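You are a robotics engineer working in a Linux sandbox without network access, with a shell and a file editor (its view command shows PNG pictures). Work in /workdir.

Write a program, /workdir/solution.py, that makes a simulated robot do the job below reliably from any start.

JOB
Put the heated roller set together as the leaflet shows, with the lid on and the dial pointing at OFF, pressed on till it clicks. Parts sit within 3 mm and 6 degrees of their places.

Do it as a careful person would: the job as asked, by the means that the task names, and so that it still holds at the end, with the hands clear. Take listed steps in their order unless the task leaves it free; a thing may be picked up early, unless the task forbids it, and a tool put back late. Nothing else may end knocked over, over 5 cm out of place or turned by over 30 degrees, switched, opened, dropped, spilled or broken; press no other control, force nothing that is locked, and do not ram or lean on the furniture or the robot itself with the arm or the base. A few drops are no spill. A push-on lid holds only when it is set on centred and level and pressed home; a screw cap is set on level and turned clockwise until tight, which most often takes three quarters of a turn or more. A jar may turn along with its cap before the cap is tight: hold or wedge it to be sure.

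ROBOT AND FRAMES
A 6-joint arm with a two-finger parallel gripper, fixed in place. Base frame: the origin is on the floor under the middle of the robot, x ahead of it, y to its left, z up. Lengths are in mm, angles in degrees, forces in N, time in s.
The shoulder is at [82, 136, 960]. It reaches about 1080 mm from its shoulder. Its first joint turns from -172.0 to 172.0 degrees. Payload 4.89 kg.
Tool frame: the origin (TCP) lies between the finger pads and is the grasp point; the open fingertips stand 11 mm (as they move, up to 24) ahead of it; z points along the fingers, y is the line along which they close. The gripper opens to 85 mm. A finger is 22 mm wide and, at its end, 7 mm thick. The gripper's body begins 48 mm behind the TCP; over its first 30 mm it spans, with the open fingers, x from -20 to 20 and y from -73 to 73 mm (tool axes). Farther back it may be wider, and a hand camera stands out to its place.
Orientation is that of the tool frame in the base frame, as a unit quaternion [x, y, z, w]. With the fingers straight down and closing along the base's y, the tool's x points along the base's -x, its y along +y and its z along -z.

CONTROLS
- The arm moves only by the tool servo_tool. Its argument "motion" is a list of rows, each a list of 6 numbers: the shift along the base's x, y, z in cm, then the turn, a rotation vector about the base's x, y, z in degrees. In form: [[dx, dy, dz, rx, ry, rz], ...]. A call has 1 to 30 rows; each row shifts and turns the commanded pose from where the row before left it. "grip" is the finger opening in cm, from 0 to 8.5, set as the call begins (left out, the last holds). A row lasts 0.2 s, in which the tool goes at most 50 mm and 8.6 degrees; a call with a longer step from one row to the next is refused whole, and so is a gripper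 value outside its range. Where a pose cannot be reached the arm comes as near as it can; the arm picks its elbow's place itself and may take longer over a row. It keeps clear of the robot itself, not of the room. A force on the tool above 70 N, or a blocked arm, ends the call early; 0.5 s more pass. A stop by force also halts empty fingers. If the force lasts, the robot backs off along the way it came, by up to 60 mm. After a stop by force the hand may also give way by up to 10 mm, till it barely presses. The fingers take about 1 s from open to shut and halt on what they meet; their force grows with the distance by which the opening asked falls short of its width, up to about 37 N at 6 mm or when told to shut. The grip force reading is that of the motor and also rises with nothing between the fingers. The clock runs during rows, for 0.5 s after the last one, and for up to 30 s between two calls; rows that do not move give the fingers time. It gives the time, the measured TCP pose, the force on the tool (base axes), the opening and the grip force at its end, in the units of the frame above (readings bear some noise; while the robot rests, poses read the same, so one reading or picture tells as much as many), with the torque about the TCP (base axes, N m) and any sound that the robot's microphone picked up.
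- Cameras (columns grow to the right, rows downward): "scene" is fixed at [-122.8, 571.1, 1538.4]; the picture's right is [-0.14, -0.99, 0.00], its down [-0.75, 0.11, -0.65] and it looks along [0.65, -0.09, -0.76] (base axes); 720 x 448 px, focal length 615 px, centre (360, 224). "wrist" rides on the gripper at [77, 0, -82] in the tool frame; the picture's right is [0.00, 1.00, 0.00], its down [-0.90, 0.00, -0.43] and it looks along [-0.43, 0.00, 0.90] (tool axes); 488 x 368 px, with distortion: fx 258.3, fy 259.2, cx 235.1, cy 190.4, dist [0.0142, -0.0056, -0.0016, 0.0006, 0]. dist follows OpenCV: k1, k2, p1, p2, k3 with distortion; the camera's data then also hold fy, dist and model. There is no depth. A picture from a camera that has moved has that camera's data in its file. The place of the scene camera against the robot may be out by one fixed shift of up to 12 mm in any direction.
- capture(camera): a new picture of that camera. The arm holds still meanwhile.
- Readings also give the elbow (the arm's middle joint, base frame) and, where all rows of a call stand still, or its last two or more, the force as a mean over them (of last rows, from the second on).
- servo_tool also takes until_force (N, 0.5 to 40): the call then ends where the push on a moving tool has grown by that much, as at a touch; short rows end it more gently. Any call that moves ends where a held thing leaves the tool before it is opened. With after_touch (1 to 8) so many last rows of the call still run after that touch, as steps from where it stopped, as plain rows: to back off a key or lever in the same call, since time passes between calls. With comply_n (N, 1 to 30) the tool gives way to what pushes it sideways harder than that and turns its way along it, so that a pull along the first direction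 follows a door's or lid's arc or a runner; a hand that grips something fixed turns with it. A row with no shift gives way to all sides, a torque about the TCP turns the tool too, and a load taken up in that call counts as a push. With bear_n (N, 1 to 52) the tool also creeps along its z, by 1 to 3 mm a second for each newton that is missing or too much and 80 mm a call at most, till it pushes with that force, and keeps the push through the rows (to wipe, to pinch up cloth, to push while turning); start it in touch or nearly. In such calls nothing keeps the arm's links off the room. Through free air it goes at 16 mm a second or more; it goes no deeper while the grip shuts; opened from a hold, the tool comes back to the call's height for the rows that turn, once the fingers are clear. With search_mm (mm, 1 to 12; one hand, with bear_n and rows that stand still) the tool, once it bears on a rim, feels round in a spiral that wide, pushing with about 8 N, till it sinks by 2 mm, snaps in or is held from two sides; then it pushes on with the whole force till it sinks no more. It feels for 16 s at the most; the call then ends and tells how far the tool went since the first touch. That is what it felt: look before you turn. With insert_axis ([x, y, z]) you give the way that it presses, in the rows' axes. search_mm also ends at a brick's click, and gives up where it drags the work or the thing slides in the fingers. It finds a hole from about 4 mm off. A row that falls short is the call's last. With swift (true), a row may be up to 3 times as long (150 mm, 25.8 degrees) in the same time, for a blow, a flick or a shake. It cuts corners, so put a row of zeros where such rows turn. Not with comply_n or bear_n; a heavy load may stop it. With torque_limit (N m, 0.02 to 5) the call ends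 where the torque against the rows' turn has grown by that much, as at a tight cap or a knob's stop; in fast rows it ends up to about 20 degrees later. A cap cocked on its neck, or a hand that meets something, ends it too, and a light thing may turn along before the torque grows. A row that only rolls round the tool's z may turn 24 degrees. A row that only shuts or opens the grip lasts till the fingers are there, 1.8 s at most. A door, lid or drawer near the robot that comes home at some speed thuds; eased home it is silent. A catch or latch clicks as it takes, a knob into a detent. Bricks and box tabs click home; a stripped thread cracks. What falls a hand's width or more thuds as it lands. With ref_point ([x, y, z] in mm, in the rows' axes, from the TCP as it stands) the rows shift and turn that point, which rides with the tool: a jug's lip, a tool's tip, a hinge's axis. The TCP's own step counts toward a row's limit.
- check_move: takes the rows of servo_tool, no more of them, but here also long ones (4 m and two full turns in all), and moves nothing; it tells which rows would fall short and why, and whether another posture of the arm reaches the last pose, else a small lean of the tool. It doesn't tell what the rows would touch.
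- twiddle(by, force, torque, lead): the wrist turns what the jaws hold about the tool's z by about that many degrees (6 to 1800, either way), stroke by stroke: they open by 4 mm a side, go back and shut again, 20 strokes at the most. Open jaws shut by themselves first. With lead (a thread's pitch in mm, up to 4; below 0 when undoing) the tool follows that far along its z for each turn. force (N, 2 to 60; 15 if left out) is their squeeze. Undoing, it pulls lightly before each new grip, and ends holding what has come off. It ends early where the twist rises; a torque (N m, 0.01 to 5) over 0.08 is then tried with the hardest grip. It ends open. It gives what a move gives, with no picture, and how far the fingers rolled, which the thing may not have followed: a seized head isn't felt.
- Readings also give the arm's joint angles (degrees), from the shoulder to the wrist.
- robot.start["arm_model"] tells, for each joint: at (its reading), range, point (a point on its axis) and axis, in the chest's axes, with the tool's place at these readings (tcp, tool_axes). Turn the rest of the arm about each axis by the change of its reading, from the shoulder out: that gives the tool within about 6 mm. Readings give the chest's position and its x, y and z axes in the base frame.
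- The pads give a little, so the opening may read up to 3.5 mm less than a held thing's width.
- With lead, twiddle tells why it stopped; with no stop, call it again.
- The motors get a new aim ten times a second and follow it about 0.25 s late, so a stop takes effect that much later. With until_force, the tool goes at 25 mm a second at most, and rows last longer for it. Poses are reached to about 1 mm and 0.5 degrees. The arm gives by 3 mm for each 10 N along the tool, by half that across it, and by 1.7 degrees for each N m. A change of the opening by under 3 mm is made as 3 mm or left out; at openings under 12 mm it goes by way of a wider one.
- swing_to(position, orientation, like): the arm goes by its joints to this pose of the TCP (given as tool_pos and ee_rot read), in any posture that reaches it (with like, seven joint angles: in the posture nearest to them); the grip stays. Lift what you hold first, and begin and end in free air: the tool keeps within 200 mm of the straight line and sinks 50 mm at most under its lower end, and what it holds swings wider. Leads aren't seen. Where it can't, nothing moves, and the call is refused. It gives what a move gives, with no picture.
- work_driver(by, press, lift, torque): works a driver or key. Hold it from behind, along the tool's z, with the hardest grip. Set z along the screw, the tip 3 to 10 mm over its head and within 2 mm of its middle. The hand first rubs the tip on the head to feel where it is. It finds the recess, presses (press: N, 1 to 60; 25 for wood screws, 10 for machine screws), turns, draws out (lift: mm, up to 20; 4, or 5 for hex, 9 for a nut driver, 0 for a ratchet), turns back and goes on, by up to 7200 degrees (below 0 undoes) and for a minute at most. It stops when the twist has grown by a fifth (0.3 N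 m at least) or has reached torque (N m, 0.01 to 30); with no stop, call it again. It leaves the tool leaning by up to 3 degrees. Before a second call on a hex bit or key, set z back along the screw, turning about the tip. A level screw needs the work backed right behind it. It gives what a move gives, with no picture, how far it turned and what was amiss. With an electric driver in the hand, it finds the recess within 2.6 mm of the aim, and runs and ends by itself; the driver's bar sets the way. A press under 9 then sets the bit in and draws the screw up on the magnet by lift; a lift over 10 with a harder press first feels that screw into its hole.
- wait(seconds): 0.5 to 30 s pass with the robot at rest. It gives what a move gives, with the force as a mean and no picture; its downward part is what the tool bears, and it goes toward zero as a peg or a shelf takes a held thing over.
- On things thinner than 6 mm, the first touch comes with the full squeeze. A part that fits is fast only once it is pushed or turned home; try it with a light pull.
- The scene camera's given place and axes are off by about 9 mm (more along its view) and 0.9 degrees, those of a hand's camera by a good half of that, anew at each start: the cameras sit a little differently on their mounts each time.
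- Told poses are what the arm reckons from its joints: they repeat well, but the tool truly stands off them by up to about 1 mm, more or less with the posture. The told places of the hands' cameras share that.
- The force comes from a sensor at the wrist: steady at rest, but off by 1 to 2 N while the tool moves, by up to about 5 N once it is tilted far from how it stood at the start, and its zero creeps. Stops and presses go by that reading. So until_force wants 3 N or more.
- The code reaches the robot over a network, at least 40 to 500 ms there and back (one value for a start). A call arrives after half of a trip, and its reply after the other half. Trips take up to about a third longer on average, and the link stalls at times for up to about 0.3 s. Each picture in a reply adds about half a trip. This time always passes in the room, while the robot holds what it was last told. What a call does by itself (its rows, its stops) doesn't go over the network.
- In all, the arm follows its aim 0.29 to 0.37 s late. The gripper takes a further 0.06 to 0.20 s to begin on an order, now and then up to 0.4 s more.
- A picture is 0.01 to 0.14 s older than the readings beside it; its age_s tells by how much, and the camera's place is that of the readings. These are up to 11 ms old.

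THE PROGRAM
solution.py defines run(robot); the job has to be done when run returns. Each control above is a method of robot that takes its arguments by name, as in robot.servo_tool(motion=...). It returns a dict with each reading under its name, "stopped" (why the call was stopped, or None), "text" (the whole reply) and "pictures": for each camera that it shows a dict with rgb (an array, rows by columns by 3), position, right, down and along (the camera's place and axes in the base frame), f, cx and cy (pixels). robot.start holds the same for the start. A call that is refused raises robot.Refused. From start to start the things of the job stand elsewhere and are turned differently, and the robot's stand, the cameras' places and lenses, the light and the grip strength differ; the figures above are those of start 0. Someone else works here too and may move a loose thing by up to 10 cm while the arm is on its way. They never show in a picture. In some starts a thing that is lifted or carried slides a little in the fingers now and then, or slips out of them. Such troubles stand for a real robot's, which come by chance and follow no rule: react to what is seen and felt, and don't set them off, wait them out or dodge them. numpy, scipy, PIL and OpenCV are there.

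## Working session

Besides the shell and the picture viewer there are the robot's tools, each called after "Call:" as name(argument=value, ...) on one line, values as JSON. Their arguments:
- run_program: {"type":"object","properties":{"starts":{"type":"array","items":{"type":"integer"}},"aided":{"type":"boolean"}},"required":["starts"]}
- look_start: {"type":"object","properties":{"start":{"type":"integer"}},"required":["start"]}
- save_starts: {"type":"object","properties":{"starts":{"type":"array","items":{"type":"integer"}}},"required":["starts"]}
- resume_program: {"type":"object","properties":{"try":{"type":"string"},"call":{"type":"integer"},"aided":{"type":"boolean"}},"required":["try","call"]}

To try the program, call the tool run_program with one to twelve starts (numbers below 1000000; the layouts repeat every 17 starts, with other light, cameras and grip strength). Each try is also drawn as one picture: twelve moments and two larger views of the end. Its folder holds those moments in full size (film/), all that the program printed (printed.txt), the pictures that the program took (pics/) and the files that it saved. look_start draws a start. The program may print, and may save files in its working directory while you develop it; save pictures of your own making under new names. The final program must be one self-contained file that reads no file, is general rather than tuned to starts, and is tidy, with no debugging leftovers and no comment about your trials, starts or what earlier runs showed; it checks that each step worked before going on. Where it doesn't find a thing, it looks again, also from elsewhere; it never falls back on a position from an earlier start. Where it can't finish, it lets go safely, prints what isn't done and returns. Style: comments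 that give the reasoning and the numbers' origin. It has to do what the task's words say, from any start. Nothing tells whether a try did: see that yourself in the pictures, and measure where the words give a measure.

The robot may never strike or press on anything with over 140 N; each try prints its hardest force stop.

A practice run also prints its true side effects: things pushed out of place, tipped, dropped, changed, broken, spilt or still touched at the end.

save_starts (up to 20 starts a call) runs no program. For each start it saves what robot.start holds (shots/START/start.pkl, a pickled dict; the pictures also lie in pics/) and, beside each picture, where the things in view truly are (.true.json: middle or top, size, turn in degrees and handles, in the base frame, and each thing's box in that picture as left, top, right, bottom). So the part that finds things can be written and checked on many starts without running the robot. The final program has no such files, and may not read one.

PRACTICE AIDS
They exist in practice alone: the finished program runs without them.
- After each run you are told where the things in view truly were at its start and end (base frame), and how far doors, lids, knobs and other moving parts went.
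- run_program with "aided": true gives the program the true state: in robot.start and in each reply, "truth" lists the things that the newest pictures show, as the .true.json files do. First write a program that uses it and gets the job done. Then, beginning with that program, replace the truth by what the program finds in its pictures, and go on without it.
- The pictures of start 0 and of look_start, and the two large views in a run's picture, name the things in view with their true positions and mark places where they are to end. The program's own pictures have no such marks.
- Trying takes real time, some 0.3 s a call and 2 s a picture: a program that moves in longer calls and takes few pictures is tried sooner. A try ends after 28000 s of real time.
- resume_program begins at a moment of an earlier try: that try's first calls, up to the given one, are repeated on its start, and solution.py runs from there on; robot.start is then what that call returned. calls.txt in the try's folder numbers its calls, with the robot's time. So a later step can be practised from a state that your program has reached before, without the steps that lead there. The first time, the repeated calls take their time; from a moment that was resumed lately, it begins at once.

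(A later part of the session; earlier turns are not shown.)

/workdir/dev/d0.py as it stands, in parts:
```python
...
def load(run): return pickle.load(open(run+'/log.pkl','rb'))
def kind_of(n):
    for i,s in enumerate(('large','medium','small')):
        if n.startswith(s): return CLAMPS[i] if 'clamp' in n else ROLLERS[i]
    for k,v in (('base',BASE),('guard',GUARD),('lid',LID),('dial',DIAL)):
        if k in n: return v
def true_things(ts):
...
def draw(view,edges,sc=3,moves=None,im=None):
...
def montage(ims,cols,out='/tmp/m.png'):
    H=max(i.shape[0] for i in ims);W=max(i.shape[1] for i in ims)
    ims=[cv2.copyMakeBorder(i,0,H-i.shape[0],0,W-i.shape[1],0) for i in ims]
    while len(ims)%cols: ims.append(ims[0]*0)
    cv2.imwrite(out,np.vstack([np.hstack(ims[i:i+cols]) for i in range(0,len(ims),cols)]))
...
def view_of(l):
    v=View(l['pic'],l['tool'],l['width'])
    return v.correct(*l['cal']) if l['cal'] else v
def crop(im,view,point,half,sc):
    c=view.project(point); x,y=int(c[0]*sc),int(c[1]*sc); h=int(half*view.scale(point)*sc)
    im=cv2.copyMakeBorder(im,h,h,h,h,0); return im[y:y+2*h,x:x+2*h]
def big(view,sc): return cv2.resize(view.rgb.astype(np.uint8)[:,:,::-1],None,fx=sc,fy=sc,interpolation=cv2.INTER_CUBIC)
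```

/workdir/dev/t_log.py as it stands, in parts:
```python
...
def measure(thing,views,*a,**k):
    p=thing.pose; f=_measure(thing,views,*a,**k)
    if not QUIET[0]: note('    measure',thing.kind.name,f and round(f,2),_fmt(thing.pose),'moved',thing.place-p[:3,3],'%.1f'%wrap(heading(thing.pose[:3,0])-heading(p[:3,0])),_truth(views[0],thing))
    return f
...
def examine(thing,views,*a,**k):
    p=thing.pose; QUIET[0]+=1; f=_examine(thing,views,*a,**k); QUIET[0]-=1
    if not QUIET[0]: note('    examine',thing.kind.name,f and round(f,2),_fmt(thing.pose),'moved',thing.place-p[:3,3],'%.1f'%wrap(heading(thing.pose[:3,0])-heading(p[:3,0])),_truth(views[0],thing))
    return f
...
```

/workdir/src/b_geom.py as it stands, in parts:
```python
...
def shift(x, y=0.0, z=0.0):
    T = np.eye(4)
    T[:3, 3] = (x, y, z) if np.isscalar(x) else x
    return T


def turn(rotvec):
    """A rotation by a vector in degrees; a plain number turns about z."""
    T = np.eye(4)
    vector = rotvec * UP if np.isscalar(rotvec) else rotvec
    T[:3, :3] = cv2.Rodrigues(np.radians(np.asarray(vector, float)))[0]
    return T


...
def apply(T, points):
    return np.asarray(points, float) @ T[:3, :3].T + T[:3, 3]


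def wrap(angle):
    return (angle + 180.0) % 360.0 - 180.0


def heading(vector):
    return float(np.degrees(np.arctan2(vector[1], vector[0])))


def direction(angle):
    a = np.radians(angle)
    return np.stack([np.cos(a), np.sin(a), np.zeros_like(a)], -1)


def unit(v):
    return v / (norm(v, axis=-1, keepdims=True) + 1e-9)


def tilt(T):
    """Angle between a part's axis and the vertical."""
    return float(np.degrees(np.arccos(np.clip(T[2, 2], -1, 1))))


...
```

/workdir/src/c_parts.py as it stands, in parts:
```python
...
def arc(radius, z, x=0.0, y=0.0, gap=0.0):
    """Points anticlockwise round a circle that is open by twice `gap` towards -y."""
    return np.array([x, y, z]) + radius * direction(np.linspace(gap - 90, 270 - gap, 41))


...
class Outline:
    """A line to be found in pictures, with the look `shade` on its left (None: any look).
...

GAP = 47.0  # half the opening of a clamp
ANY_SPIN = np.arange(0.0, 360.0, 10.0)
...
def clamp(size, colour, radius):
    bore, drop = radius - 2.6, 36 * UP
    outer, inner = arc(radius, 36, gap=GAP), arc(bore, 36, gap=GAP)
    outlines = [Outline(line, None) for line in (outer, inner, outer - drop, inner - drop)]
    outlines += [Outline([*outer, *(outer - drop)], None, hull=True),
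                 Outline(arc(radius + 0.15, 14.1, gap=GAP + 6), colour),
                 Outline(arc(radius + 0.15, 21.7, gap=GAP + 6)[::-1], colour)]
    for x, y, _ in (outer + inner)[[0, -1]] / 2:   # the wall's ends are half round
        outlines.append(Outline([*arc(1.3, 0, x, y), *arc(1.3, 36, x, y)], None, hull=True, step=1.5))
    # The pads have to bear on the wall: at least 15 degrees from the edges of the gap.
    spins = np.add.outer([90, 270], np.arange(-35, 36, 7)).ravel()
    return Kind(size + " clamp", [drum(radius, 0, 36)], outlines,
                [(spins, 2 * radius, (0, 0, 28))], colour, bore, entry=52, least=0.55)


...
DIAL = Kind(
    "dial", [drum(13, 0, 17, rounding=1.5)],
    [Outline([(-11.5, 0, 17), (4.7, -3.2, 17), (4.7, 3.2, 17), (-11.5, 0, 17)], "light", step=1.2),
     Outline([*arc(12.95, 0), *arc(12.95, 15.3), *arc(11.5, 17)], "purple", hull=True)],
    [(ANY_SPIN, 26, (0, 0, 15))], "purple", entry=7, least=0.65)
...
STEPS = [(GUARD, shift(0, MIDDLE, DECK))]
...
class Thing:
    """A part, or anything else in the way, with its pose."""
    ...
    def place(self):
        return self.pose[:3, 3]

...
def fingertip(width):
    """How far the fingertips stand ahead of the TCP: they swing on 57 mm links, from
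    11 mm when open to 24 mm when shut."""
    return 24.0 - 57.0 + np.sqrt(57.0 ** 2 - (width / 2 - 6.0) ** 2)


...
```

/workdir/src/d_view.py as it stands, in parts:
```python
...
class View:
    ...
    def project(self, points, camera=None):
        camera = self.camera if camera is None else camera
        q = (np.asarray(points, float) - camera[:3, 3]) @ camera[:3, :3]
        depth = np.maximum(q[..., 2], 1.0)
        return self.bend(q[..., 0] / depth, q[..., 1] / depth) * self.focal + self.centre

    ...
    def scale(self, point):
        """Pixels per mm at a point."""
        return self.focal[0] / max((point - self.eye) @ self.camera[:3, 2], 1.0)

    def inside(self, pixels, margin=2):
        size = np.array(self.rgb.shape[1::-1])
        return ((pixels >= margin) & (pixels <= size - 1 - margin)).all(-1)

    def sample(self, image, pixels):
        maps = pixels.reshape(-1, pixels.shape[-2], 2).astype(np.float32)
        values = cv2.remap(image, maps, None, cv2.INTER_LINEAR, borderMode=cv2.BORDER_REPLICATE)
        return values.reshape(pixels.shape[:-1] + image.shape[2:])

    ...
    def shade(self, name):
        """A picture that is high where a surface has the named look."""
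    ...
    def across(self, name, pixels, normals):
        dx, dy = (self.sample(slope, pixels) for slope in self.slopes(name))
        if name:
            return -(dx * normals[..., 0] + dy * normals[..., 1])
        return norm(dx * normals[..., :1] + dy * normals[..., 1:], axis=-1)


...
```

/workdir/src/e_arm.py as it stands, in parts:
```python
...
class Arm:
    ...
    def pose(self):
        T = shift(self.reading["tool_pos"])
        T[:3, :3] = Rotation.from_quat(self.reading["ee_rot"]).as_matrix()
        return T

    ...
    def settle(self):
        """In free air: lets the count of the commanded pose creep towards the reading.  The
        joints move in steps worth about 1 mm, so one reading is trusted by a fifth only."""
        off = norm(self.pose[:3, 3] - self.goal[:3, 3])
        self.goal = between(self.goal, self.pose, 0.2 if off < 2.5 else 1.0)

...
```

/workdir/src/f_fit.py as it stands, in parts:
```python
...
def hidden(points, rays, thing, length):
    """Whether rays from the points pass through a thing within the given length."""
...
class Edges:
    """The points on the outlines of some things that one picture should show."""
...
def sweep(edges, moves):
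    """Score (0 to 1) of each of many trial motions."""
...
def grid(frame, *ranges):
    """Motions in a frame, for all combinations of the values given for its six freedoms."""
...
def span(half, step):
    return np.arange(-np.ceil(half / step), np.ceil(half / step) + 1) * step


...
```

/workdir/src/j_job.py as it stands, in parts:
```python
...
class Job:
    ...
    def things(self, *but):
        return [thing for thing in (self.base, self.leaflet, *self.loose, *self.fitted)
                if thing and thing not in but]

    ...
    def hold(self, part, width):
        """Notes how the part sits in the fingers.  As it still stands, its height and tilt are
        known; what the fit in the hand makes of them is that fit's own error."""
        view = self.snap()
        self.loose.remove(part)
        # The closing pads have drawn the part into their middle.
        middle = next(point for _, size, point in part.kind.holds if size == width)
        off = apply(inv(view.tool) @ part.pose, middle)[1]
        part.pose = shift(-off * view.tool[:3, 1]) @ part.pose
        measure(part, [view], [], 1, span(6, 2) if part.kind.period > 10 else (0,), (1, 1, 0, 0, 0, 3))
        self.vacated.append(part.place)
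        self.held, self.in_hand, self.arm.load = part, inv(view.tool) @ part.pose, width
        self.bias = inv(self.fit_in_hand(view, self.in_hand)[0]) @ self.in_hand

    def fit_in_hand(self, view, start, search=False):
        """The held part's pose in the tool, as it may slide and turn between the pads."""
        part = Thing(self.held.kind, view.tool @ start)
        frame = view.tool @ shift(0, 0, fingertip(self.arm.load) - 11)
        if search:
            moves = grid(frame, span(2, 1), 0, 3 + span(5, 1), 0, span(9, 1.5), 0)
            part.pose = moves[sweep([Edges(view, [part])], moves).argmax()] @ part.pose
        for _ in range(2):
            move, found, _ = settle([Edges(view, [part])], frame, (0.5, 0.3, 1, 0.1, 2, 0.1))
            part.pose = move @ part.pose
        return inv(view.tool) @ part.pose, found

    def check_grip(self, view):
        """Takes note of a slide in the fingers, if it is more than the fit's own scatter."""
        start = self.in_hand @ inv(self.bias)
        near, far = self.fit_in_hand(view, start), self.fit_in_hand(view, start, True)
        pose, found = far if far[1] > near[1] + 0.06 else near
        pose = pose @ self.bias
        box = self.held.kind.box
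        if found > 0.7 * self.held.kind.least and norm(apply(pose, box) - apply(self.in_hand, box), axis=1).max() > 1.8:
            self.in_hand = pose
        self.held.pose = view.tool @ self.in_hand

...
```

View /tmp/m.png

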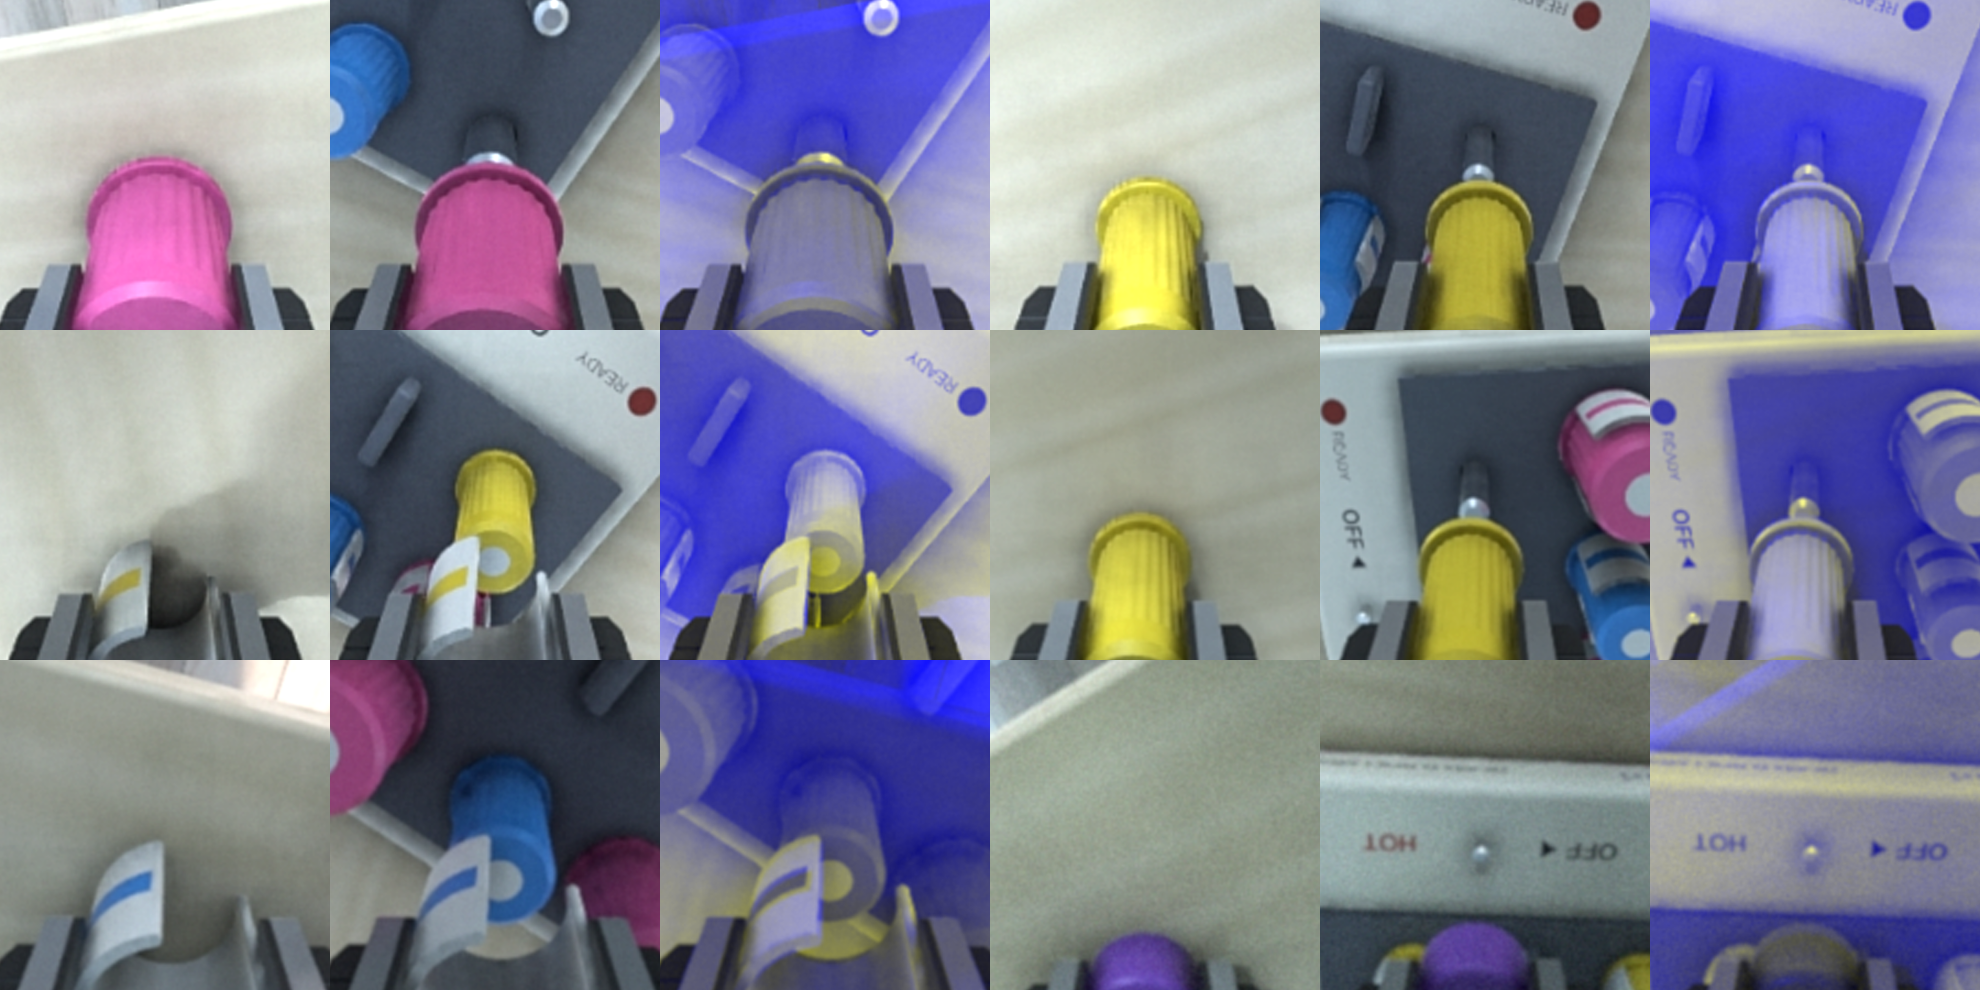

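```bash
cd /workdir && python - <<'E'
import re
def sub(f,a,b):
    s=open(f).read(); assert s.count(a)==1,(f,a,s.count(a)); open(f,'w').write(s.replace(a,b))
sub('src/c_parts.py',"np.arange(-35, 36, 7)","np.arange(-28, 29, 7)")
s=open('src/j_job.py').read()
a=s.index("    def fit_in_hand"); b=s.index("    def check_grip")
s=s[:a]+'''    def fit_in_hand(self, view, start, search=False):
        """The held part's pose in the tool.  It may slide and tip between the pads, and a round
        one may roll between them."""
        part = Thing(self.held.kind, view.tool @ start)
        frame = view.tool @ shift(0, 0, fingertip(self.arm.load) - 11)
        frame[:3, 2] = part.pose[:3, 2]
        frame[:3, 0] = unit(np.cross(frame[:3, 1], frame[:3, 2]))
        frame[:3, 1] = np.cross(frame[:3, 2], frame[:3, 0])
        rolls = bool(part.kind.bore) or part.kind is DIAL
        if search:
            moves = grid(frame, span(4, 0.8), 0, span(5, 0.8), 0, span(9, 1.5), span(8 * rolls, 4))
            part.pose = moves[sweep([Edges(view, [part])], moves).argmax()] @ part.pose
        for _ in range(2):
            move, found, _ = settle([Edges(view, [part])], frame, (1, 0.3, 1, 0.1, 2, 0.1 + 4 * rolls))
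            part.pose = move @ part.pose
        return inv(view.tool) @ part.pose, found

'''+s[b:]
s=s.replace("span(6, 2) if part.kind.period > 10 else (0,), (1, 1, 0, 0, 0, 3))","span(30 if part.kind.bore else 6, 3) if part.kind.period > 10 else (0,), (1, 1, 0, 0, 0, 3))")
open('src/j_job.py','w').write(s)
E
cat > dev/t_hand.py <<'E'
exec(open('/workdir/dev/d0.py').read())
class A: pass
def true_of(l,kind,est):
    m=apply(est,kind.middle+((0,kind.radius*0.14,0) if kind.bore else 0))
    c=[t for t in l['truth'] if kind_of(t['name']) is kind]
    t=min(c,key=lambda t:norm(m-t['centre']))
    return m-t['centre'],wrap(heading(est[:3,0])-t['yaw']) if kind.period>10 else 0,tilt(est)-t['tilt']
E=[]
for run in sys.argv[1:]:
    L=load(run)['log']
    for i,l in enumerate(L[:-1]):
        n=L[i+1]
        if not(l['name'].endswith('hold') and n['name'].endswith('put')) or not l['truth']: continue
        kind=STEPS[l['step']][0]; job=Job.__new__(Job); job.arm=A(); job.arm.load=l['width']; job.held=Thing(kind,None)
        job.in_hand=n['in_hand']; v=view_of(l)
        e0=true_of(l,kind,v.tool@job.in_hand)
        if abs(wrap(2*e0[1]))>30: continue
        t0=time.time()
        job.bias=inv(job.fit_in_hand(v,job.in_hand)[0])@job.in_hand
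        v=view_of(n); H=job.in_hand; e1=true_of(n,kind,v.tool@H); job.check_grip(v); e2=true_of(n,kind,v.tool@job.in_hand)
        f=lambda e:'%5.1f %5.1f %5.1f y%5.1f t%4.1f'%(*e[0],wrap(2*e[1])/2,e[2])
        E.append([*e2[0],wrap(2*e2[1])/2,e2[2]])
        if H is not job.in_hand or norm(e2[0])>1.5 or abs(E[-1][3])>2.5 or abs(e2[2])>1.5: print(run[5:],i,kind.name.ljust(13),'hold',f(e0),'| put',f(e1),'|',f(e2) if H is not job.in_hand else 'same','%.1fs'%(time.time()-t0))
print(len(E),np.sqrt(np.mean(np.square(E),0)))
E
python dev/t_hand.py runs/013_start{0,2,4,5} runs/012*; ls /tmp/fix.pkl && python dev/t_plan.py | cut -c1-220
```

```text
013_start0 33 large clamp   hold  -0.6   0.2  -0.1 y -0.5 t 0.0 | put  -0.5   0.2  -0.4 y -3.1 t 0.1 | same 1.1s
013_start0 45 small roller  hold   0.1   0.3  -0.1 y  0.0 t 0.0 | put  -0.5   0.1  -3.6 y  0.0 t 0.3 |  -0.5   0.1  -0.8 y  0.0 t 0.6 0.2s
013_start0 65 small clamp   hold  -1.4  -1.3  -0.5 y  2.5 t 0.0 | put   0.7  -1.1  -0.6 y  2.5 t 0.1 |   1.2  -0.8   1.0 y -0.2 t 1.7 0.9s
013_start2 17 large roller  hold  -0.1   0.7   0.6 y  0.0 t 0.0 | put  -0.2   0.2   1.1 y  0.0 t-1.9 | same 0.2s
013_start2 25 medium clamp  hold   0.6   0.7   0.6 y  2.0 t 0.0 | put  -0.0   0.1   0.5 y  2.6 t 0.2 |  -1.3   0.2   1.5 y  0.9 t 0.1 1.1s
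013_start2 56 small clamp   hold  -0.7   0.3   0.8 y  0.3 t 0.0 | put  -0.2   0.2   0.4 y  0.9 t 0.3 |  -0.8   0.1   1.2 y  0.4 t 2.2 1.0s
013_start2 60 dial          hold  -0.5   0.8   0.1 y -0.3 t 0.0 | put   0.4   0.9   4.3 y  6.2 t-0.9 |  -1.5   0.6   2.7 y  3.1 t-0.7 0.4s
013_start2 71 dial          hold   1.3   0.3  -0.0 y -1.1 t 0.0 | put   0.0   0.5   0.3 y -0.7 t-23.0 |   1.0   0.3  -0.6 y -3.8 t-10.4 0.4s
013_start2 81 lid           hold  -0.5   0.2   0.6 y -0.8 t 0.0 | put   0.2   1.3   1.0 y -0.2 t-0.8 |   0.1   0.0   1.8 y  0.1 t-0.8 0.3s
013_start4 18 guard         hold   0.9  -0.5  -0.3 y -0.1 t 0.0 | put   0.3  -0.2   1.6 y -0.5 t-2.8 |  -0.1  -0.1  -0.5 y -0.4 t 0.3 0.2s
013_start4 34 medium clamp  hold   0.5  -0.6  -0.3 y -1.8 t 0.0 | put  -1.0   1.0  -1.0 y -5.4 t-0.7 |   0.3   0.8  -0.4 y -4.3 t-0.4 1.1s
013_start4 42 medium clamp  hold  -0.2  -0.4  -0.7 y  0.4 t 0.0 | put   0.4  -1.2  -0.9 y  0.4 t 0.3 |   1.0  -1.4   0.6 y -0.9 t 1.4 0.9s
013_start4 70 small clamp   hold  -0.2   0.1  -0.1 y  3.6 t 0.0 | put  -0.3  -0.1   0.6 y  3.7 t 0.1 | same 0.9s
013_start5 17 large roller  hold  -0.1   0.6   0.2 y  0.0 t 0.0 | put   0.7  -0.2  -3.6 y  0.0 t 0.1 |   0.8  -0.1  -0.2 y  0.0 t 0.5 0.2s
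013_start5 37 small roller  hold   0.2  -0.1   0.2 y  0.0 t 0.0 | put   0.4  -0.2  -1.7 y  0.0 t 0.2 |   0.7   0.1  -0.3 y  0.0 t 0.7 0.2s
013_start5 45 small clamp   hold  -0.2   0.3   0.2 y -2.5 t 0.0 | put   1.0   1.2  -2.2 y -4.1 t-0.8 |   0.0  -0.5   0.1 y -1.9 t 0.6 0.8s
013_start5 53 dial          hold  -0.1  -0.7  -0.3 y  0.7 t 0.0 | put  -0.2   0.0   0.8 y  0.2 t 0.3 |  -0.9  -0.3  -0.3 y  1.0 t 1.9 0.4s
012_start0 27 medium clamp  hold   0.3   0.3   0.5 y  3.4 t 0.0 | put  -0.3  -0.6   0.5 y  3.9 t 0.1 | same 1.1s
012_start2 9 guard         hold   0.2   0.2  -0.2 y  0.1 t 0.0 | put  -0.2   0.6   1.3 y -0.1 t-2.8 |   0.4   0.7  -1.0 y  0.1 t 0.4 0.2s
012_start2 25 medium clamp  hold  -0.8  -0.9   2.6 y  2.4 t 0.0 | put  -1.4   1.9   2.7 y  2.2 t 0.2 |  -2.7   2.1   3.7 y  0.4 t 0.4 0.9s
68 [0.64 0.53 0.84 1.37 1.39]
/tmp/fix.pkl
 0(14) d10/-90/0 r5/-170/0 r5/30/0 r5/-90/0 p17/-90/10 p11/-118/-10 p11/118/10 r5/-140/0 r5/-40/0 p8/-76/0 p8/-118/0 l9/-70/0 d7/0/0 1.6s
 1(14) d30/180/-30 r5/-120/0 r5/170/0 r5/10/0 medium clamp NONE p11/-118/-10 p11/-62/-10 r5/-120/0 r5/-50/0 p8/-118/0 p7/-90/0 l9/-90/0 d8/180/0 1.2s
 2(14) d9/-90/0 r5/-100/0 r5/170/0 r5/40/0 p17/-90/10 p11/-118/-10 p12/-62/-10 r5/-80/0 r5/-60/0 p8/-76/0 p9/-62/0 l8/-80/0 d8/180/0 1.5s
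 3(14) d9/-90/0 r5/-80/0 r5/-90/0 r5/120/0 p17/-90/10 p11/-62/10 p12/-118/10 r5/60/0 r5/-130/0 p7/-118/0 p8/-111/0 l8/-110/0 d7/180/0 1.6s
 4(14) d11/-90/-10 r5/50/0 r5/20/0 r5/30/0 p17/-90/10 p11/-118/-10 p11/-62/-10 r5/70/0 r5/120/0 p8/-90/0 p8/104/0 l9/-110/0 d7/180/0 1.4s
 5(14) d9/-90/0 r5/-40/0 r5/80/0 r5/10/0 p16/-90/10 p11/-62/10 p12/-118/10 r5/-80/0 r5/80/0 p8/-69/0 p7/-62/0 l9/90/0 d8/180/0 1.5s
 6(14) d12/90/-20 r5/-20/0 r5/40/0 r5/170/0 p16/90/10 p12/118/-10 p12/118/10 r5/110/0 r5/-80/0 p7/83/0 p7/104/0 l10/70/0 d8/180/0 1.3s
 7(14) d31/0/30 r5/-100/0 r5/-40/0 r5/-20/0 p16/-90/10 p12/-62/10 p12/-62/-10 r5/20/0 r5/50/0 p7/-111/0 p9/-104/0 l8/-100/0 d7/180/0 1.4s
 8(14) d12/-90/-20 r5/40/0 r5/-120/0 r5/-20/0 p18/-90/0 p19/62/30 p11/-62/-10 r5/120/0 r5/130/0 p8/-62/0 p8/111/0 l9/70/0 d9/180/0 1.2s
 9(14) d13/-90/-10 r5/-90/0 r5/170/0 r5/-70/0 p17/-90/10 p13/118/-10 p11/-118/10 r5/-110/0 r5/50/0 p8/62/0 p7/-62/0 l9/-110/0 d14/180/-30 1.3s
10(14) d9/-90/0 r5/-50/0 r5/-40/0 r5/160/0 p16/-90/10 p12/118/-10 p11/-118/10 r5/50/0 r5/-100/0 p7/-104/0 p7/-111/0 l8/-110/0 d8/180/0 1.4s
11(14) d10/-90/-10 r5/-90/0 r5/0/0 r5/60/0 p17/-90/-10 large clamp NONE p12/-62/-10 r5/20/0 r5/110/0 p8/-111/0 p14/104/20 l10/70/0 d9/180/-10 1.2s
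12(14) d9/-90/0 r5/-30/0 r5/-160/0 r5/120/0 p18/-62/0 p11/-62/10 p12/-62/-10 r5/160/0 r5/-50/0 p7/-76/0 p8/69/0 l8/-90/0 d8/180/0 1.4s
13(14) d11/-90/0 r5/-100/0 r5/-30/0 r5/-100/0 p17/90/10 p33/-83/-50 p11/62/-10 r5/-120/0 r5/140/0 p7/62/0 p8/62/0 l10/90/0 d7/180/0 1.4s
14(14) d10/-90/0 r5/140/0 r5/60/0 r5/100/0 p17/-90/-10 p12/-118/-10 p12/-118/10 r5/-150/0 r5/-50/0 p8/118/0 p7/-118/0 l9/-100/0 d9/180/0 1.4s
15(14) d9/-90/0 r5/-100/0 r5/80/0 r5/140/0 p16/-90/10 p11/-62/10 p11/-118/10 r5/170/0 r5/10/0 p8/-69/0 p8/-118/0 l9/-90/0 d7/180/0 1.4s
16(14) d25/0/-20 r5/-70/0 r8/40/-10 r5/100/0 p17/-90/10 p29/-97/40 p12/118/10 r8/60/-10 r5/-40/0 p15/76/-20 p8/-76/0 l10/110/0 d9/180/-10 1.1s
```

```bash
cd /workdir && cat > /tmp/a.py <<'E'
exec(open('/workdir/dev/d0.py').read())
ims=[]
for run,i in (('013_start2',25),('013_start4',34),('013_start4',70),('013_start5',45),('012_start0',27),('013_start0',65)):
    L=load('runs/'+run)['log']; l=L[i]; v=view_of(l); kind=STEPS[l['step']][0]
    g=min([t for t in true_things(l['truth']) if t.kind is kind],key=lambda t:norm((t.place-v.tool[:3,3])[:2]))
    y=heading(g.pose[:3,0])
    f=measure(g,[v],[],1.5,(0,),(1,1,0,0,0,0)); h=Thing(kind,g.pose)
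    f2=measure(h,[v],[],1,span(6,2),(1,1,0,0,0,3))
    print(run,i,f,f2,wrap(heading(h.pose[:3,0])-y),(inv(v.tool)@g.pose)[:3,3],(inv(v.tool)@h.pose)[:3,3])
    sc=5; im=draw(v,[Edges(v,[g])],sc,im=cv2.convertScaleAbs(big(v,sc),alpha=1.2))
    ims.append(cv2.resize(crop(im,v,apply(g.pose,kind.middle),27,sc),(560,560),interpolation=cv2.INTER_AREA))
montage(ims,3)
E
python /tmp/a.py
```

```text
013_start2 25 0.7283448307193884 0.7500944441138664 2.3065552716122113 [ 0.4  -0.2  40.63] [ 0.32  0.02 40.63]
013_start4 34 0.7119521689798375 0.6901378777712925 -1.4778743907835974 [ 0.73  0.33 40.65] [ 0.61  0.07 40.65]
013_start4 70 0.5067601769250654 0.5713406623792119 3.6715034481936186 [ 0.43 -0.44 41.25] [-0.12  0.28 41.25]
013_start5 45 0.6669413524479659 0.7005071143167453 -2.4646162868073986 [-1.04  0.04 41.5 ] [-1.07 -0.06 41.5 ]
012_start0 27 0.6618453007835726 0.66245765170943 2.4373091101799673 [-0.4  -0.08 41.04] [-0.48  0.09 41.04]
013_start0 65 0.6367827810617414 0.6242601528415965 2.234694052666015 [ 1.62  0.44 40.55] [ 1.64  0.54 40.55]
```

View /tmp/m.png

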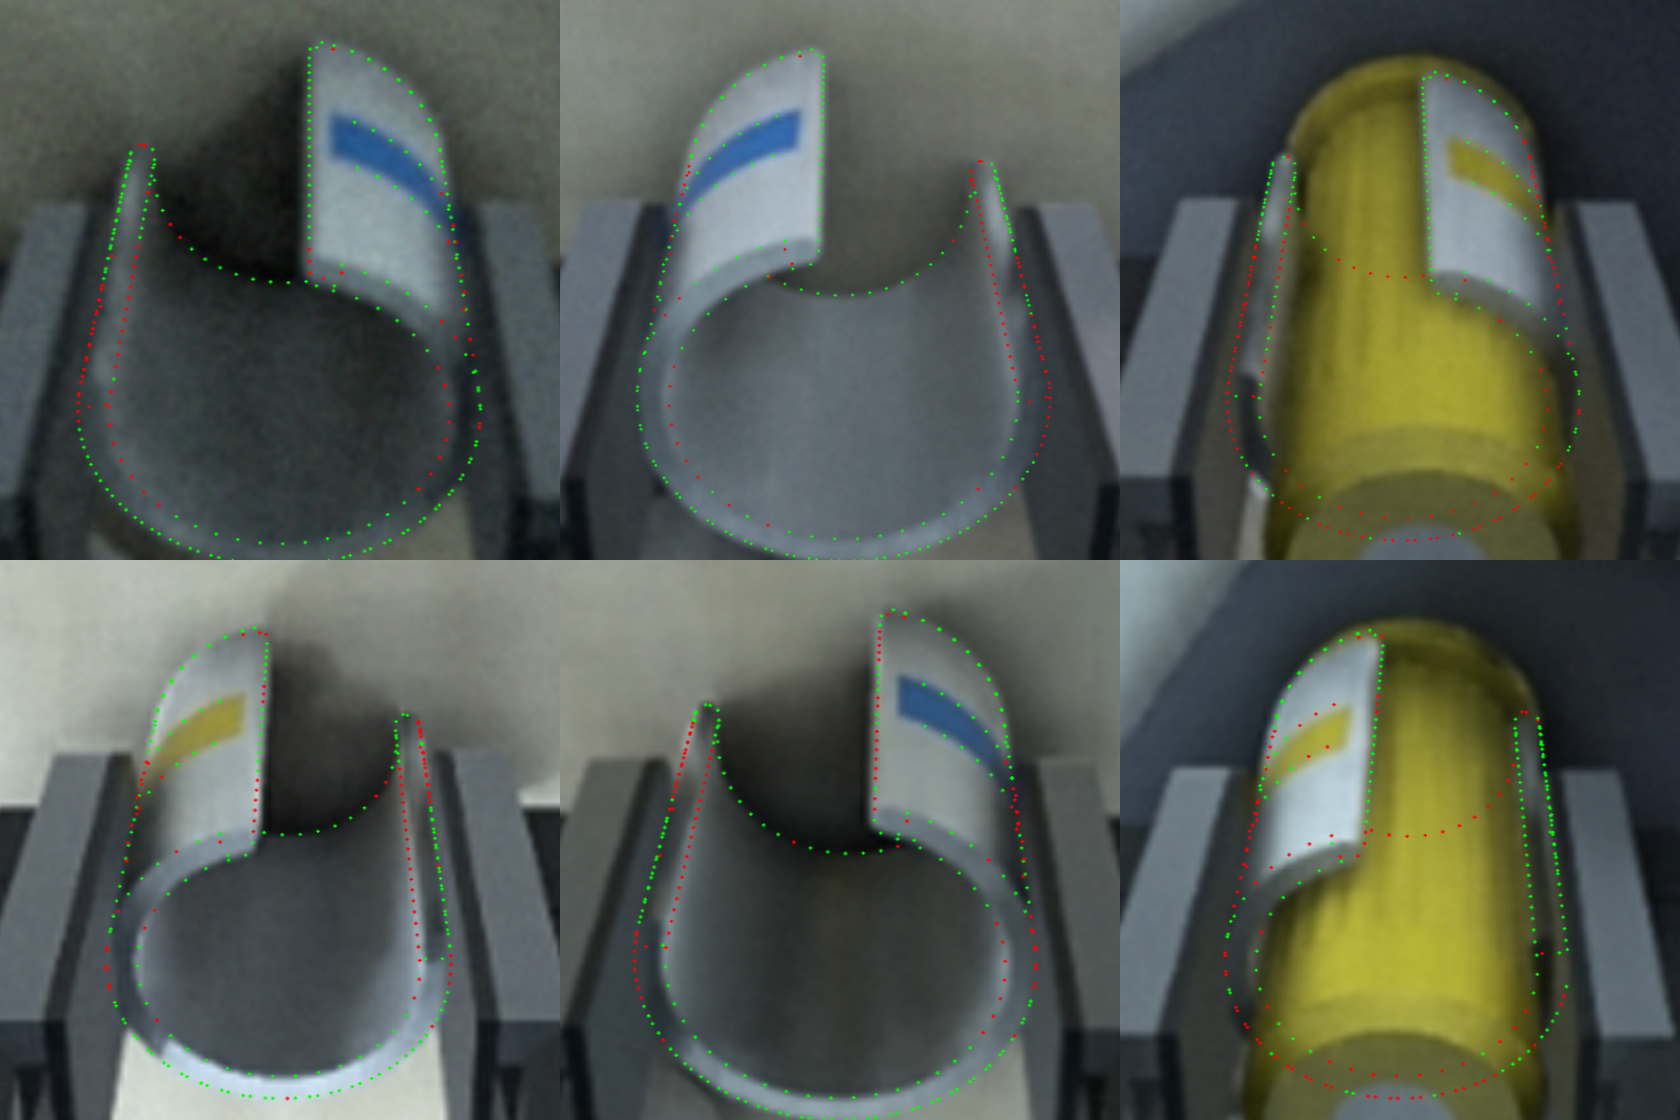

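```bash
cd /workdir && cat > /tmp/a.py <<'E'
exec(open('/workdir/dev/d0.py').read())
import copy
rows=[]
for run in glob.glob('runs/01[23]_start*'):
    for i,l in enumerate(load(run)['log']):
        if not l['truth'] or not l['cal'] or l['name'].split()[-1] not in('take','hold'): continue
        v=view_of(l); th=true_things(l['truth'])
        for g in th:
            if not g.kind.bore or g.place[2]>745 or v.scale(g.place)<1.1 or not v.inside(v.project(g.place),60): continue
            k=g.kind; e=Edges(v,[g],[t for t in th if t is not g],only=slice(5))
            mv,f,_=settle([e],g.pose,(1,1,0,0,0,0)); g.pose=mv@g.pose
            if f<0.55: continue
            eye=apply(inv(g.pose),v.eye)
            for side in (1,-1):
                # mirror so that the end is the one at -90+GAP
                ey=eye*(side,1,1); mid=(k.radius-1.3)*direction(GAP-90); sight=unit((ey-mid)*(1,1,0))
                phi=wrap(heading(sight)-(GAP-90))   # 0: looking at the outer face; -90: from the gap
                if abs(phi)<60 or abs(phi)>120:
                    n=np.cross(UP,sight); n*=np.sign(n@direction(GAP-180))
                    offs=np.arange(-1,4,0.1); zs=np.r_[4:12:2.,24:33:2.]
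                    P=apply(g.pose,(mid+offs[:,None,None]*n+zs[:,None]*UP)*(side,1,1))
                    P0=apply(g.pose,(mid+2*n+zs[:,None]*UP)*(side,1,1))
                    ok=np.ones(len(zs),bool)
                    for t in (*th,*v.hand): ok&=~hidden(P0,unit(v.eye-P0),t,400)
                    if ok.sum()>=4:
                        px=v.project(P[:,ok]); tn=unit(px[0,-1]-px[0,0]); nn=np.tile(tn[::-1]*(-1,1),(ok.sum(),1))
                        c=v.across(None,px,nn).mean(1)
                        if c.max()>0.08: rows.append((CLAMPS.index(k),0,phi,offs[c.argmax()],v.scale(g.place)))
                if abs(phi)<50:
                    an=np.arange(40,62,0.25)
                    P=apply(g.pose,((k.radius+.15)*direction(an-90)[:,None]+np.r_[16:20.1][:,None]*UP)*(side,1,1))
                    if any(hidden(P[50],unit(v.eye-P[50]),t,400).any() for t in (*[t for t in th if t is not g],*v.hand)): continue
                    s=v.sample(v.shade(k.colour),v.project(P)).mean(1); d=ndimage.gaussian_filter1d(s,4,order=1)
                    rows.append((CLAMPS.index(k),1,phi,an[d.argmax()],v.scale(g.place)))
R=np.array(rows)
for k in range(3):
    r=R[(R[:,0]==k)&(R[:,1]==1)]; print('size',k,'band end',len(r),np.percentile(r[:,3],(20,50,80)))
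    for lo,hi in ((-60,-35),(-35,-10),(-10,15),(15,60),(120,155),(155,180),(-180,-150),(-150,-120)):
        r=R[(R[:,0]==k)&(R[:,1]==0)&(R[:,2]>=lo)&(R[:,2]<hi)]
        if len(r): print('   phi',lo,hi,len(r),np.percentile(r[:,3],(20,50,80)))
E
python /tmp/a.py
```

```text
size 0 band end 22 [47.   47.25 47.75]
   phi -60 -35 10 [1.38 1.5  1.52]
   phi -35 -10 15 [1.7 1.9 2.1]
   phi -10 15 2 [2.42 2.45 2.48]
   phi 15 60 7 [1.9 1.9 2. ]
   phi 120 155 4 [1.22 1.35 1.44]
   phi 155 180 3 [1.48 1.6  1.66]
   phi -180 -150 4 [1.66 1.7  1.74]
   phi -150 -120 6 [0.3  0.75 0.8 ]
size 1 band end 14 [47.15 48.   48.6 ]
   phi -60 -35 2 [1.7 1.7 1.7]
   phi -35 -10 10 [1.6  1.8  1.82]
   phi -10 15 2 [1.9  2.05 2.2 ]
   phi 155 180 4 [0.76 0.8  0.84]
   phi -180 -150 3 [0.84 0.9  0.9 ]
size 2 band end 22 [46.75 47.25 47.95]
   phi -60 -35 14 [1.5  1.55 1.7 ]
   phi -35 -10 13 [1.5  1.6  1.86]
   phi 15 60 1 [2. 2. 2.]
   phi 120 155 11 [-1.   1.3  1.3]
   phi 155 180 11 [1.2 1.3 1.3]
   phi -180 -150 6 [1.2 1.7 1.8]
   phi -150 -120 1 [0.9 0.9 0.9]
```

```bash
cd /workdir && python - <<'E'
def sub(f,a,b):
    s=open(f).read(); assert s.count(a)==1,(f,a,s.count(a)); open(f,'w').write(s.replace(a,b))
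sub('src/c_parts.py',"GAP = 47.0  # half the opening of a clamp","GAP = 45.0  # half the opening of a clamp, to the centres of its rounded ends")
sub('src/c_parts.py','''    outlines += [Outline([*outer, *(outer - drop)], None, hull=True),
                 Outline(arc(radius + 0.15, 14.1, gap=GAP + 6), colour),
                 Outline(arc(radius + 0.15, 21.7, gap=GAP + 6)[::-1], colour)]
''','''    low, high = (arc(radius + 0.15, z, gap=47.3) for z in (14.1, 21.7))   # the coloured band
    outlines += [Outline([*outer, *(outer - drop)], None, hull=True),
                 Outline(low, colour), Outline([low[-1], high[-1]], colour, step=1.2),
                 Outline(high[::-1], colour), Outline([high[0], low[0]], colour, step=1.2)]
''')
sub('src/j_job.py',"measure(part, [view], [], 1, span(30","measure(part, [view], self.things(), 1, span(30")
E
cat > dev/t_yaw.py <<'E'
exec(open('/workdir/dev/d0.py').read())
rng=np.random.default_rng(0); R={}
for run in sys.argv[1:]:
    for i,l in enumerate(load(run)['log']):
        st=l['name'].split()[-1]
        if not l['truth'] or not l['cal'] or st not in('take','hold','seated'): continue
        kind=STEPS[l['step']][0]
        if not(kind.bore or kind is DIAL): continue
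        v=view_of(l); th=true_things(l['truth'])
        g=min([t for t in th if t.kind is kind],key=lambda t:norm((t.place-v.tool[:3,3])[:2])); o=[t for t in th if t is not g]
        if norm((g.place-v.tool[:3,3])[:2])>60: continue
        y=heading(g.pose[:3,0]); az=abs(wrap(heading(apply(inv(g.pose),v.eye))+90))
        g.pose=g.pose@shift(*rng.normal(0,.5,2),0)@turn(rng.normal(0,3))
        if st=='take': f=examine(g,[v],o,5)
        elif st=='hold': f=measure(g,[v],o,1,span(30 if kind.bore else 6,3),(1,1,0,0,0,3))
        else: f=measure(g,[v],o,2,span(12,4))
        e=wrap(heading(g.pose[:3,0])-y)
        key=('clamp' if kind.bore else 'dial',st,'post' if g.place[2]>760 else 'table','front' if az<70 or not kind.bore else 'back')
        R.setdefault(key,[]).append((e,f or 0))
for k,r in sorted(R.items()):
    r=np.array(r); print(k,len(r),'mean %.1f rms %.1f'%(r[:,0].mean(),np.sqrt((r[:,0]**2).mean())),'worst',r[np.argsort(-abs(r[:,0]))[:4],0],'found',np.percentile(r[:,1],(0,50)))
E
python dev/t_yaw.py runs/013_start{0,2,4,5} runs/012*; python dev/t_hand.py runs/013_start{0,2,4,5} runs/012* | grep -v -e roller -e guard
```

```text
('clamp', 'hold', 'post', 'front') 8 mean 1.1 rms 2.3 worst [ 4.48  3.83 -1.79  1.49] found [0.58 0.74]
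('clamp', 'hold', 'table', 'back') 4 mean 6.5 rms 10.4 worst [20.67  2.34  1.58  1.29] found [0.7  0.73]
('clamp', 'hold', 'table', 'front') 18 mean 0.1 rms 0.4 worst [ 0.85  0.65 -0.61  0.57] found [0.62 0.73]
('clamp', 'seated', 'post', 'back') 4 mean -10.7 rms 11.9 worst [-17.79 -10.91 -10.89  -3.08] found [0.82 0.87]
('clamp', 'seated', 'post', 'front') 24 mean 0.2 rms 1.4 worst [ 3.27 -2.81 -1.98 -1.75] found [0.74 0.85]
('clamp', 'take', 'post', 'back') 4 mean 57.3 rms 69.0 worst [101.37  86.54  35.25   5.89] found [0.87 0.89]
('clamp', 'take', 'post', 'front') 4 mean -0.9 rms 1.0 worst [-1.62 -1.07 -0.61 -0.2 ] found [0.77 0.83]
('clamp', 'take', 'table', 'back') 3 mean 1.6 rms 2.0 worst [3.28 0.74 0.64] found [0.81 0.81]
('clamp', 'take', 'table', 'front') 20 mean 0.3 rms 0.9 worst [ 1.84 -1.51  1.51  1.49] found [0.7  0.87]
('dial', 'hold', 'post', 'front') 2 mean -0.3 rms 1.2 worst [-1.47  0.78] found [0.67 0.72]
('dial', 'hold', 'table', 'front') 4 mean 0.4 rms 0.8 worst [ 1.21  0.93 -0.59 -0.06] found [0.74 0.81]
('dial', 'seated', 'post', 'front') 11 mean 0.2 rms 1.0 worst [ 2.32  1.44 -1.   -0.9 ] found [0.87 0.95]
('dial', 'take', 'post', 'front') 2 mean 1.2 rms 1.6 worst [2.23 0.11] found [0.91 0.94]
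('dial', 'take', 'table', 'front') 4 mean -0.5 rms 1.1 worst [-2.11  0.23 -0.12  0.03] found [0.87 0.95]
013_start0 33 large clamp   hold  -0.6   0.2  -0.1 y -0.5 t 0.0 | put  -0.5   0.2  -0.4 y -3.1 t 0.1 | same 1.1s
013_start0 41 large clamp   hold  -0.0  -0.3  -0.4 y -1.1 t 0.0 | put  -0.0   0.1  -0.9 y -1.2 t 0.2 |   0.2  -0.1   0.3 y -1.0 t 1.5 1.0s
013_start0 53 small clamp   hold  -0.2  -0.5  -0.1 y -1.0 t 0.0 | put  -0.0   0.3  -0.0 y -1.2 t 0.1 |   0.8  -0.3   1.0 y  0.0 t 0.3 1.0s
013_start0 65 small clamp   hold  -1.4  -1.3  -0.5 y  2.5 t 0.0 | put   0.7  -1.1  -0.6 y  2.5 t 0.1 |   1.1  -0.7   1.0 y -0.5 t 1.6 0.8s
013_start2 25 medium clamp  hold   0.6   0.7   0.6 y  2.0 t 0.0 | put  -0.0   0.1   0.5 y  2.6 t 0.2 |  -1.2   0.3   1.5 y  1.5 t 0.1 1.2s
013_start2 56 small clamp   hold  -0.7   0.3   0.8 y  0.3 t 0.0 | put  -0.2   0.2   0.4 y  0.9 t 0.3 |  -0.8   0.1   1.2 y  0.9 t 2.3 1.1s
013_start2 60 dial          hold  -0.5   0.8   0.1 y -0.3 t 0.0 | put   0.4   0.9   4.3 y  6.2 t-0.9 |  -1.5   0.6   2.7 y  3.1 t-0.7 0.4s
013_start2 71 dial          hold   1.3   0.3  -0.0 y -1.1 t 0.0 | put   0.0   0.5   0.3 y -0.7 t-23.0 |   1.0   0.3  -0.6 y -3.8 t-10.4 0.4s
013_start2 81 lid           hold  -0.5   0.2   0.6 y -0.8 t 0.0 | put   0.2   1.3   1.0 y -0.2 t-0.8 |   0.1   0.0   1.8 y  0.1 t-0.8 0.3s
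013_start4 34 medium clamp  hold   0.5  -0.6  -0.3 y -1.8 t 0.0 | put  -1.0   1.0  -1.0 y -5.4 t-0.7 |   0.3   0.8  -0.4 y -4.2 t-0.1 1.1s
013_start4 42 medium clamp  hold  -0.2  -0.4  -0.7 y  0.4 t 0.0 | put   0.4  -1.2  -0.9 y  0.4 t 0.3 |   1.4  -2.0   1.6 y  0.1 t 2.0 1.1s
013_start4 70 small clamp   hold  -0.2   0.1  -0.1 y  3.6 t 0.0 | put  -0.3  -0.1   0.6 y  3.7 t 0.1 | same 0.9s
013_start5 45 small clamp   hold  -0.2   0.3   0.2 y -2.5 t 0.0 | put   1.0   1.2  -2.2 y -4.1 t-0.8 |   0.1  -0.5   0.0 y -2.1 t 0.6 0.9s
013_start5 53 dial          hold  -0.1  -0.7  -0.3 y  0.7 t 0.0 | put  -0.2   0.0   0.8 y  0.2 t 0.3 |  -0.9  -0.3  -0.3 y  1.0 t 1.9 0.3s
012_start0 27 medium clamp  hold   0.3   0.3   0.5 y  3.4 t 0.0 | put  -0.3  -0.6   0.5 y  3.9 t 0.1 | same 1.1s
012_start2 25 medium clamp  hold  -0.8  -0.9   2.6 y  2.4 t 0.0 | put  -1.4   1.9   2.7 y  2.2 t 0.2 |  -2.6   2.1   3.6 y  1.1 t 0.3 1.0s
68 [0.64 0.56 0.86 1.38 1.41]
```

```bash
cd /workdir && cat > /tmp/a.py <<'E'
exec(open('/workdir/dev/d0.py').read())
ims=[]
for run,i in (('013_start2',51),('013_start2',52),('013_start2',53)):
    L=load('runs/'+run)['log']; l=L[i]; v=view_of(l); kind=STEPS[l['step']][0]
    g=min([t for t in true_things(l['truth']) if t.kind is kind],key=lambda t:norm((t.place-v.tool[:3,3])[:2]))
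    y=heading(g.pose[:3,0]); print(y,heading(v.tool[:3,0]))
    f=measure(g,[v],[],1.5,(0,),(1,1,0,0,0,0)); h=Thing(kind,g.pose)
    f2=measure(h,[v],[],1,span(30,3),(1,1,0,0,0,3))
    print(run,i,f,f2,wrap(heading(h.pose[:3,0])-y),(inv(v.tool)@g.pose)[:3,3],(inv(v.tool)@h.pose)[:3,3])
    for t in (g,h):
        sc=5; im=draw(v,[Edges(v,[t])],sc,im=cv2.convertScaleAbs(big(v,sc),alpha=1.6))
        ims.append(cv2.resize(crop(im,v,apply(g.pose,kind.middle),27,sc),(450,450),interpolation=cv2.INTER_AREA))
montage(ims[::2]+ims[1::2],3)
E
python /tmp/a.py;  sed -n '/^STEP 10/,/^STEP 11/p' runs/013_start2/notes.txt | cut -c1-200 | head -30
```

```text
137.0 45.376445278055044
013_start2 51 0.7320635448183122 0.7393292192802106 0.6194343418569588 [  0.53  -2.09 126.78] [  0.52  -2.04 126.78]
138.0 169.6318163961929
013_start2 52 0.6719804328495794 0.7166062542266152 20.63632351173237 [-0.09 -0.02 41.73] [-0.09 -0.16 41.73]
-66.0 -34.571469638072266
013_start2 53 0.633071675633228 0.702801102358997 -3.087214265616069 [ 0.3  -0.39 41.52] [ 0.26  0.   41.52]
STEP 10 small clamp #240 t527
    plan cost 8 w 29 spin -90 lean 0 roll 133 spare 306 
  pic 48 #244 t536 take<f<do_step lag [ 0.7 -0.5 -0.4]
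    examine small clamp 0.74 (671.5 113.8 740.6 y138.1 t0.0) moved [-0.1  0.2  0. ] 3.0 err [-0.8  1.3  0.6] yaw 0.1 truetilt 0
    measure dial 0.89 (612.5 73.7 740.6 y-120.2 t0.0) moved [ 0.1  0.8 -0. ] -1.2 err [0.5 1.7 1.1] yaw 1.8 truetilt 0
    plan cost 8 w 29 spin -90 lean 0 roll 130 spare 306 
  take -> False
    plan cost 8 w 29 spin -90 lean 0 roll 130 spare 306 
  pic 49 #255 t561 take<f<do_step lag [ 0.4 -0.4  0.3]
    examine small clamp 0.12 (668.5 103.9 740.6 y33.7 t0.0) moved [ -3. -10.   0.] -104.4 err [-6.6 92.6  0.6] yaw -103.3 truetilt 0
    measure dial 0.91 (612.6 73.8 740.6 y-119.1 t0.0) moved [ 0.2  0.8 -0. ] -0.1 err [0.6 1.8 1.1] yaw 2.9 truetilt 0
    find small clamp []
  take -> False
  pic 50 #259 t571 look_at<scan<search lag [ 0.1 -0.5 -0.1]
    find small clamp [(0.75, '(675.3 14.4 740.6 y135.1 t0.0)')]
  search -> 
    plan cost 8 w 29 spin -90 lean 0 roll 124 spare 313 
  pic 51 #263 t581 take<f<do_step lag [ 0.5 -1.   0.4]
    examine small clamp 0.75 (675.1 15.4 740.6 y114.5 t0.0) moved [-0.2  1.   0. ] -20.6 err [-0.7  1.6  0.6] yaw -22.5 truetilt 0
    measure dial 0.94 (612.6 73.4 740.6 y-120.1 t0.0) moved [0.2 0.4 0. ] -1.2 err [0.6 1.4 1.1] yaw 1.9 truetilt 0
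    plan cost 8 w 29 spin 55 lean 0 roll -1 spare 313 
  pic 52 #270 t600 hold<take<f lag [ 0.7 -0.3  0.7]
    measure small clamp 0.63 (675.2 15.1 740.6 y118.6 t0.0) moved [0.2 0.1 0. ] 4.1 err [-0.6  1.1  0.6] yaw -19.4 truetilt 0
    inhand 0.65 foot [ 0.1 -0.1 -0.2] rot [ 0.2 -0.1  0. ] H [ 0.4  0.1 41.2] w 28.7
  take -> True
  pic 53 #274 t612 put<f<do_step lag [-0.6 -1.5  0.5]
    inhand 0.68 foot [ 0.5  0.1 -0.4] rot [ 0.3  0.1 -0. ] H [ 0.4  0.1 41.2] w 28.7
    inhand 0.67 foot [ 0.6  0.1 -0.6] rot [ 0.3  0.1 -0. ] H [ 0.4  0.1 41.2] w 28.7
    grip same err [ 0.9 -0.4  0.4] yaw -19.7 truetilt 0
    measure base 0.7 (806.8 189.2 741.0 y-86.0 t0.0) moved [0.9 0.7 0.8] -0.2 err [-0.2  1.2  1. ] yaw -0.0 truetilt 0
```

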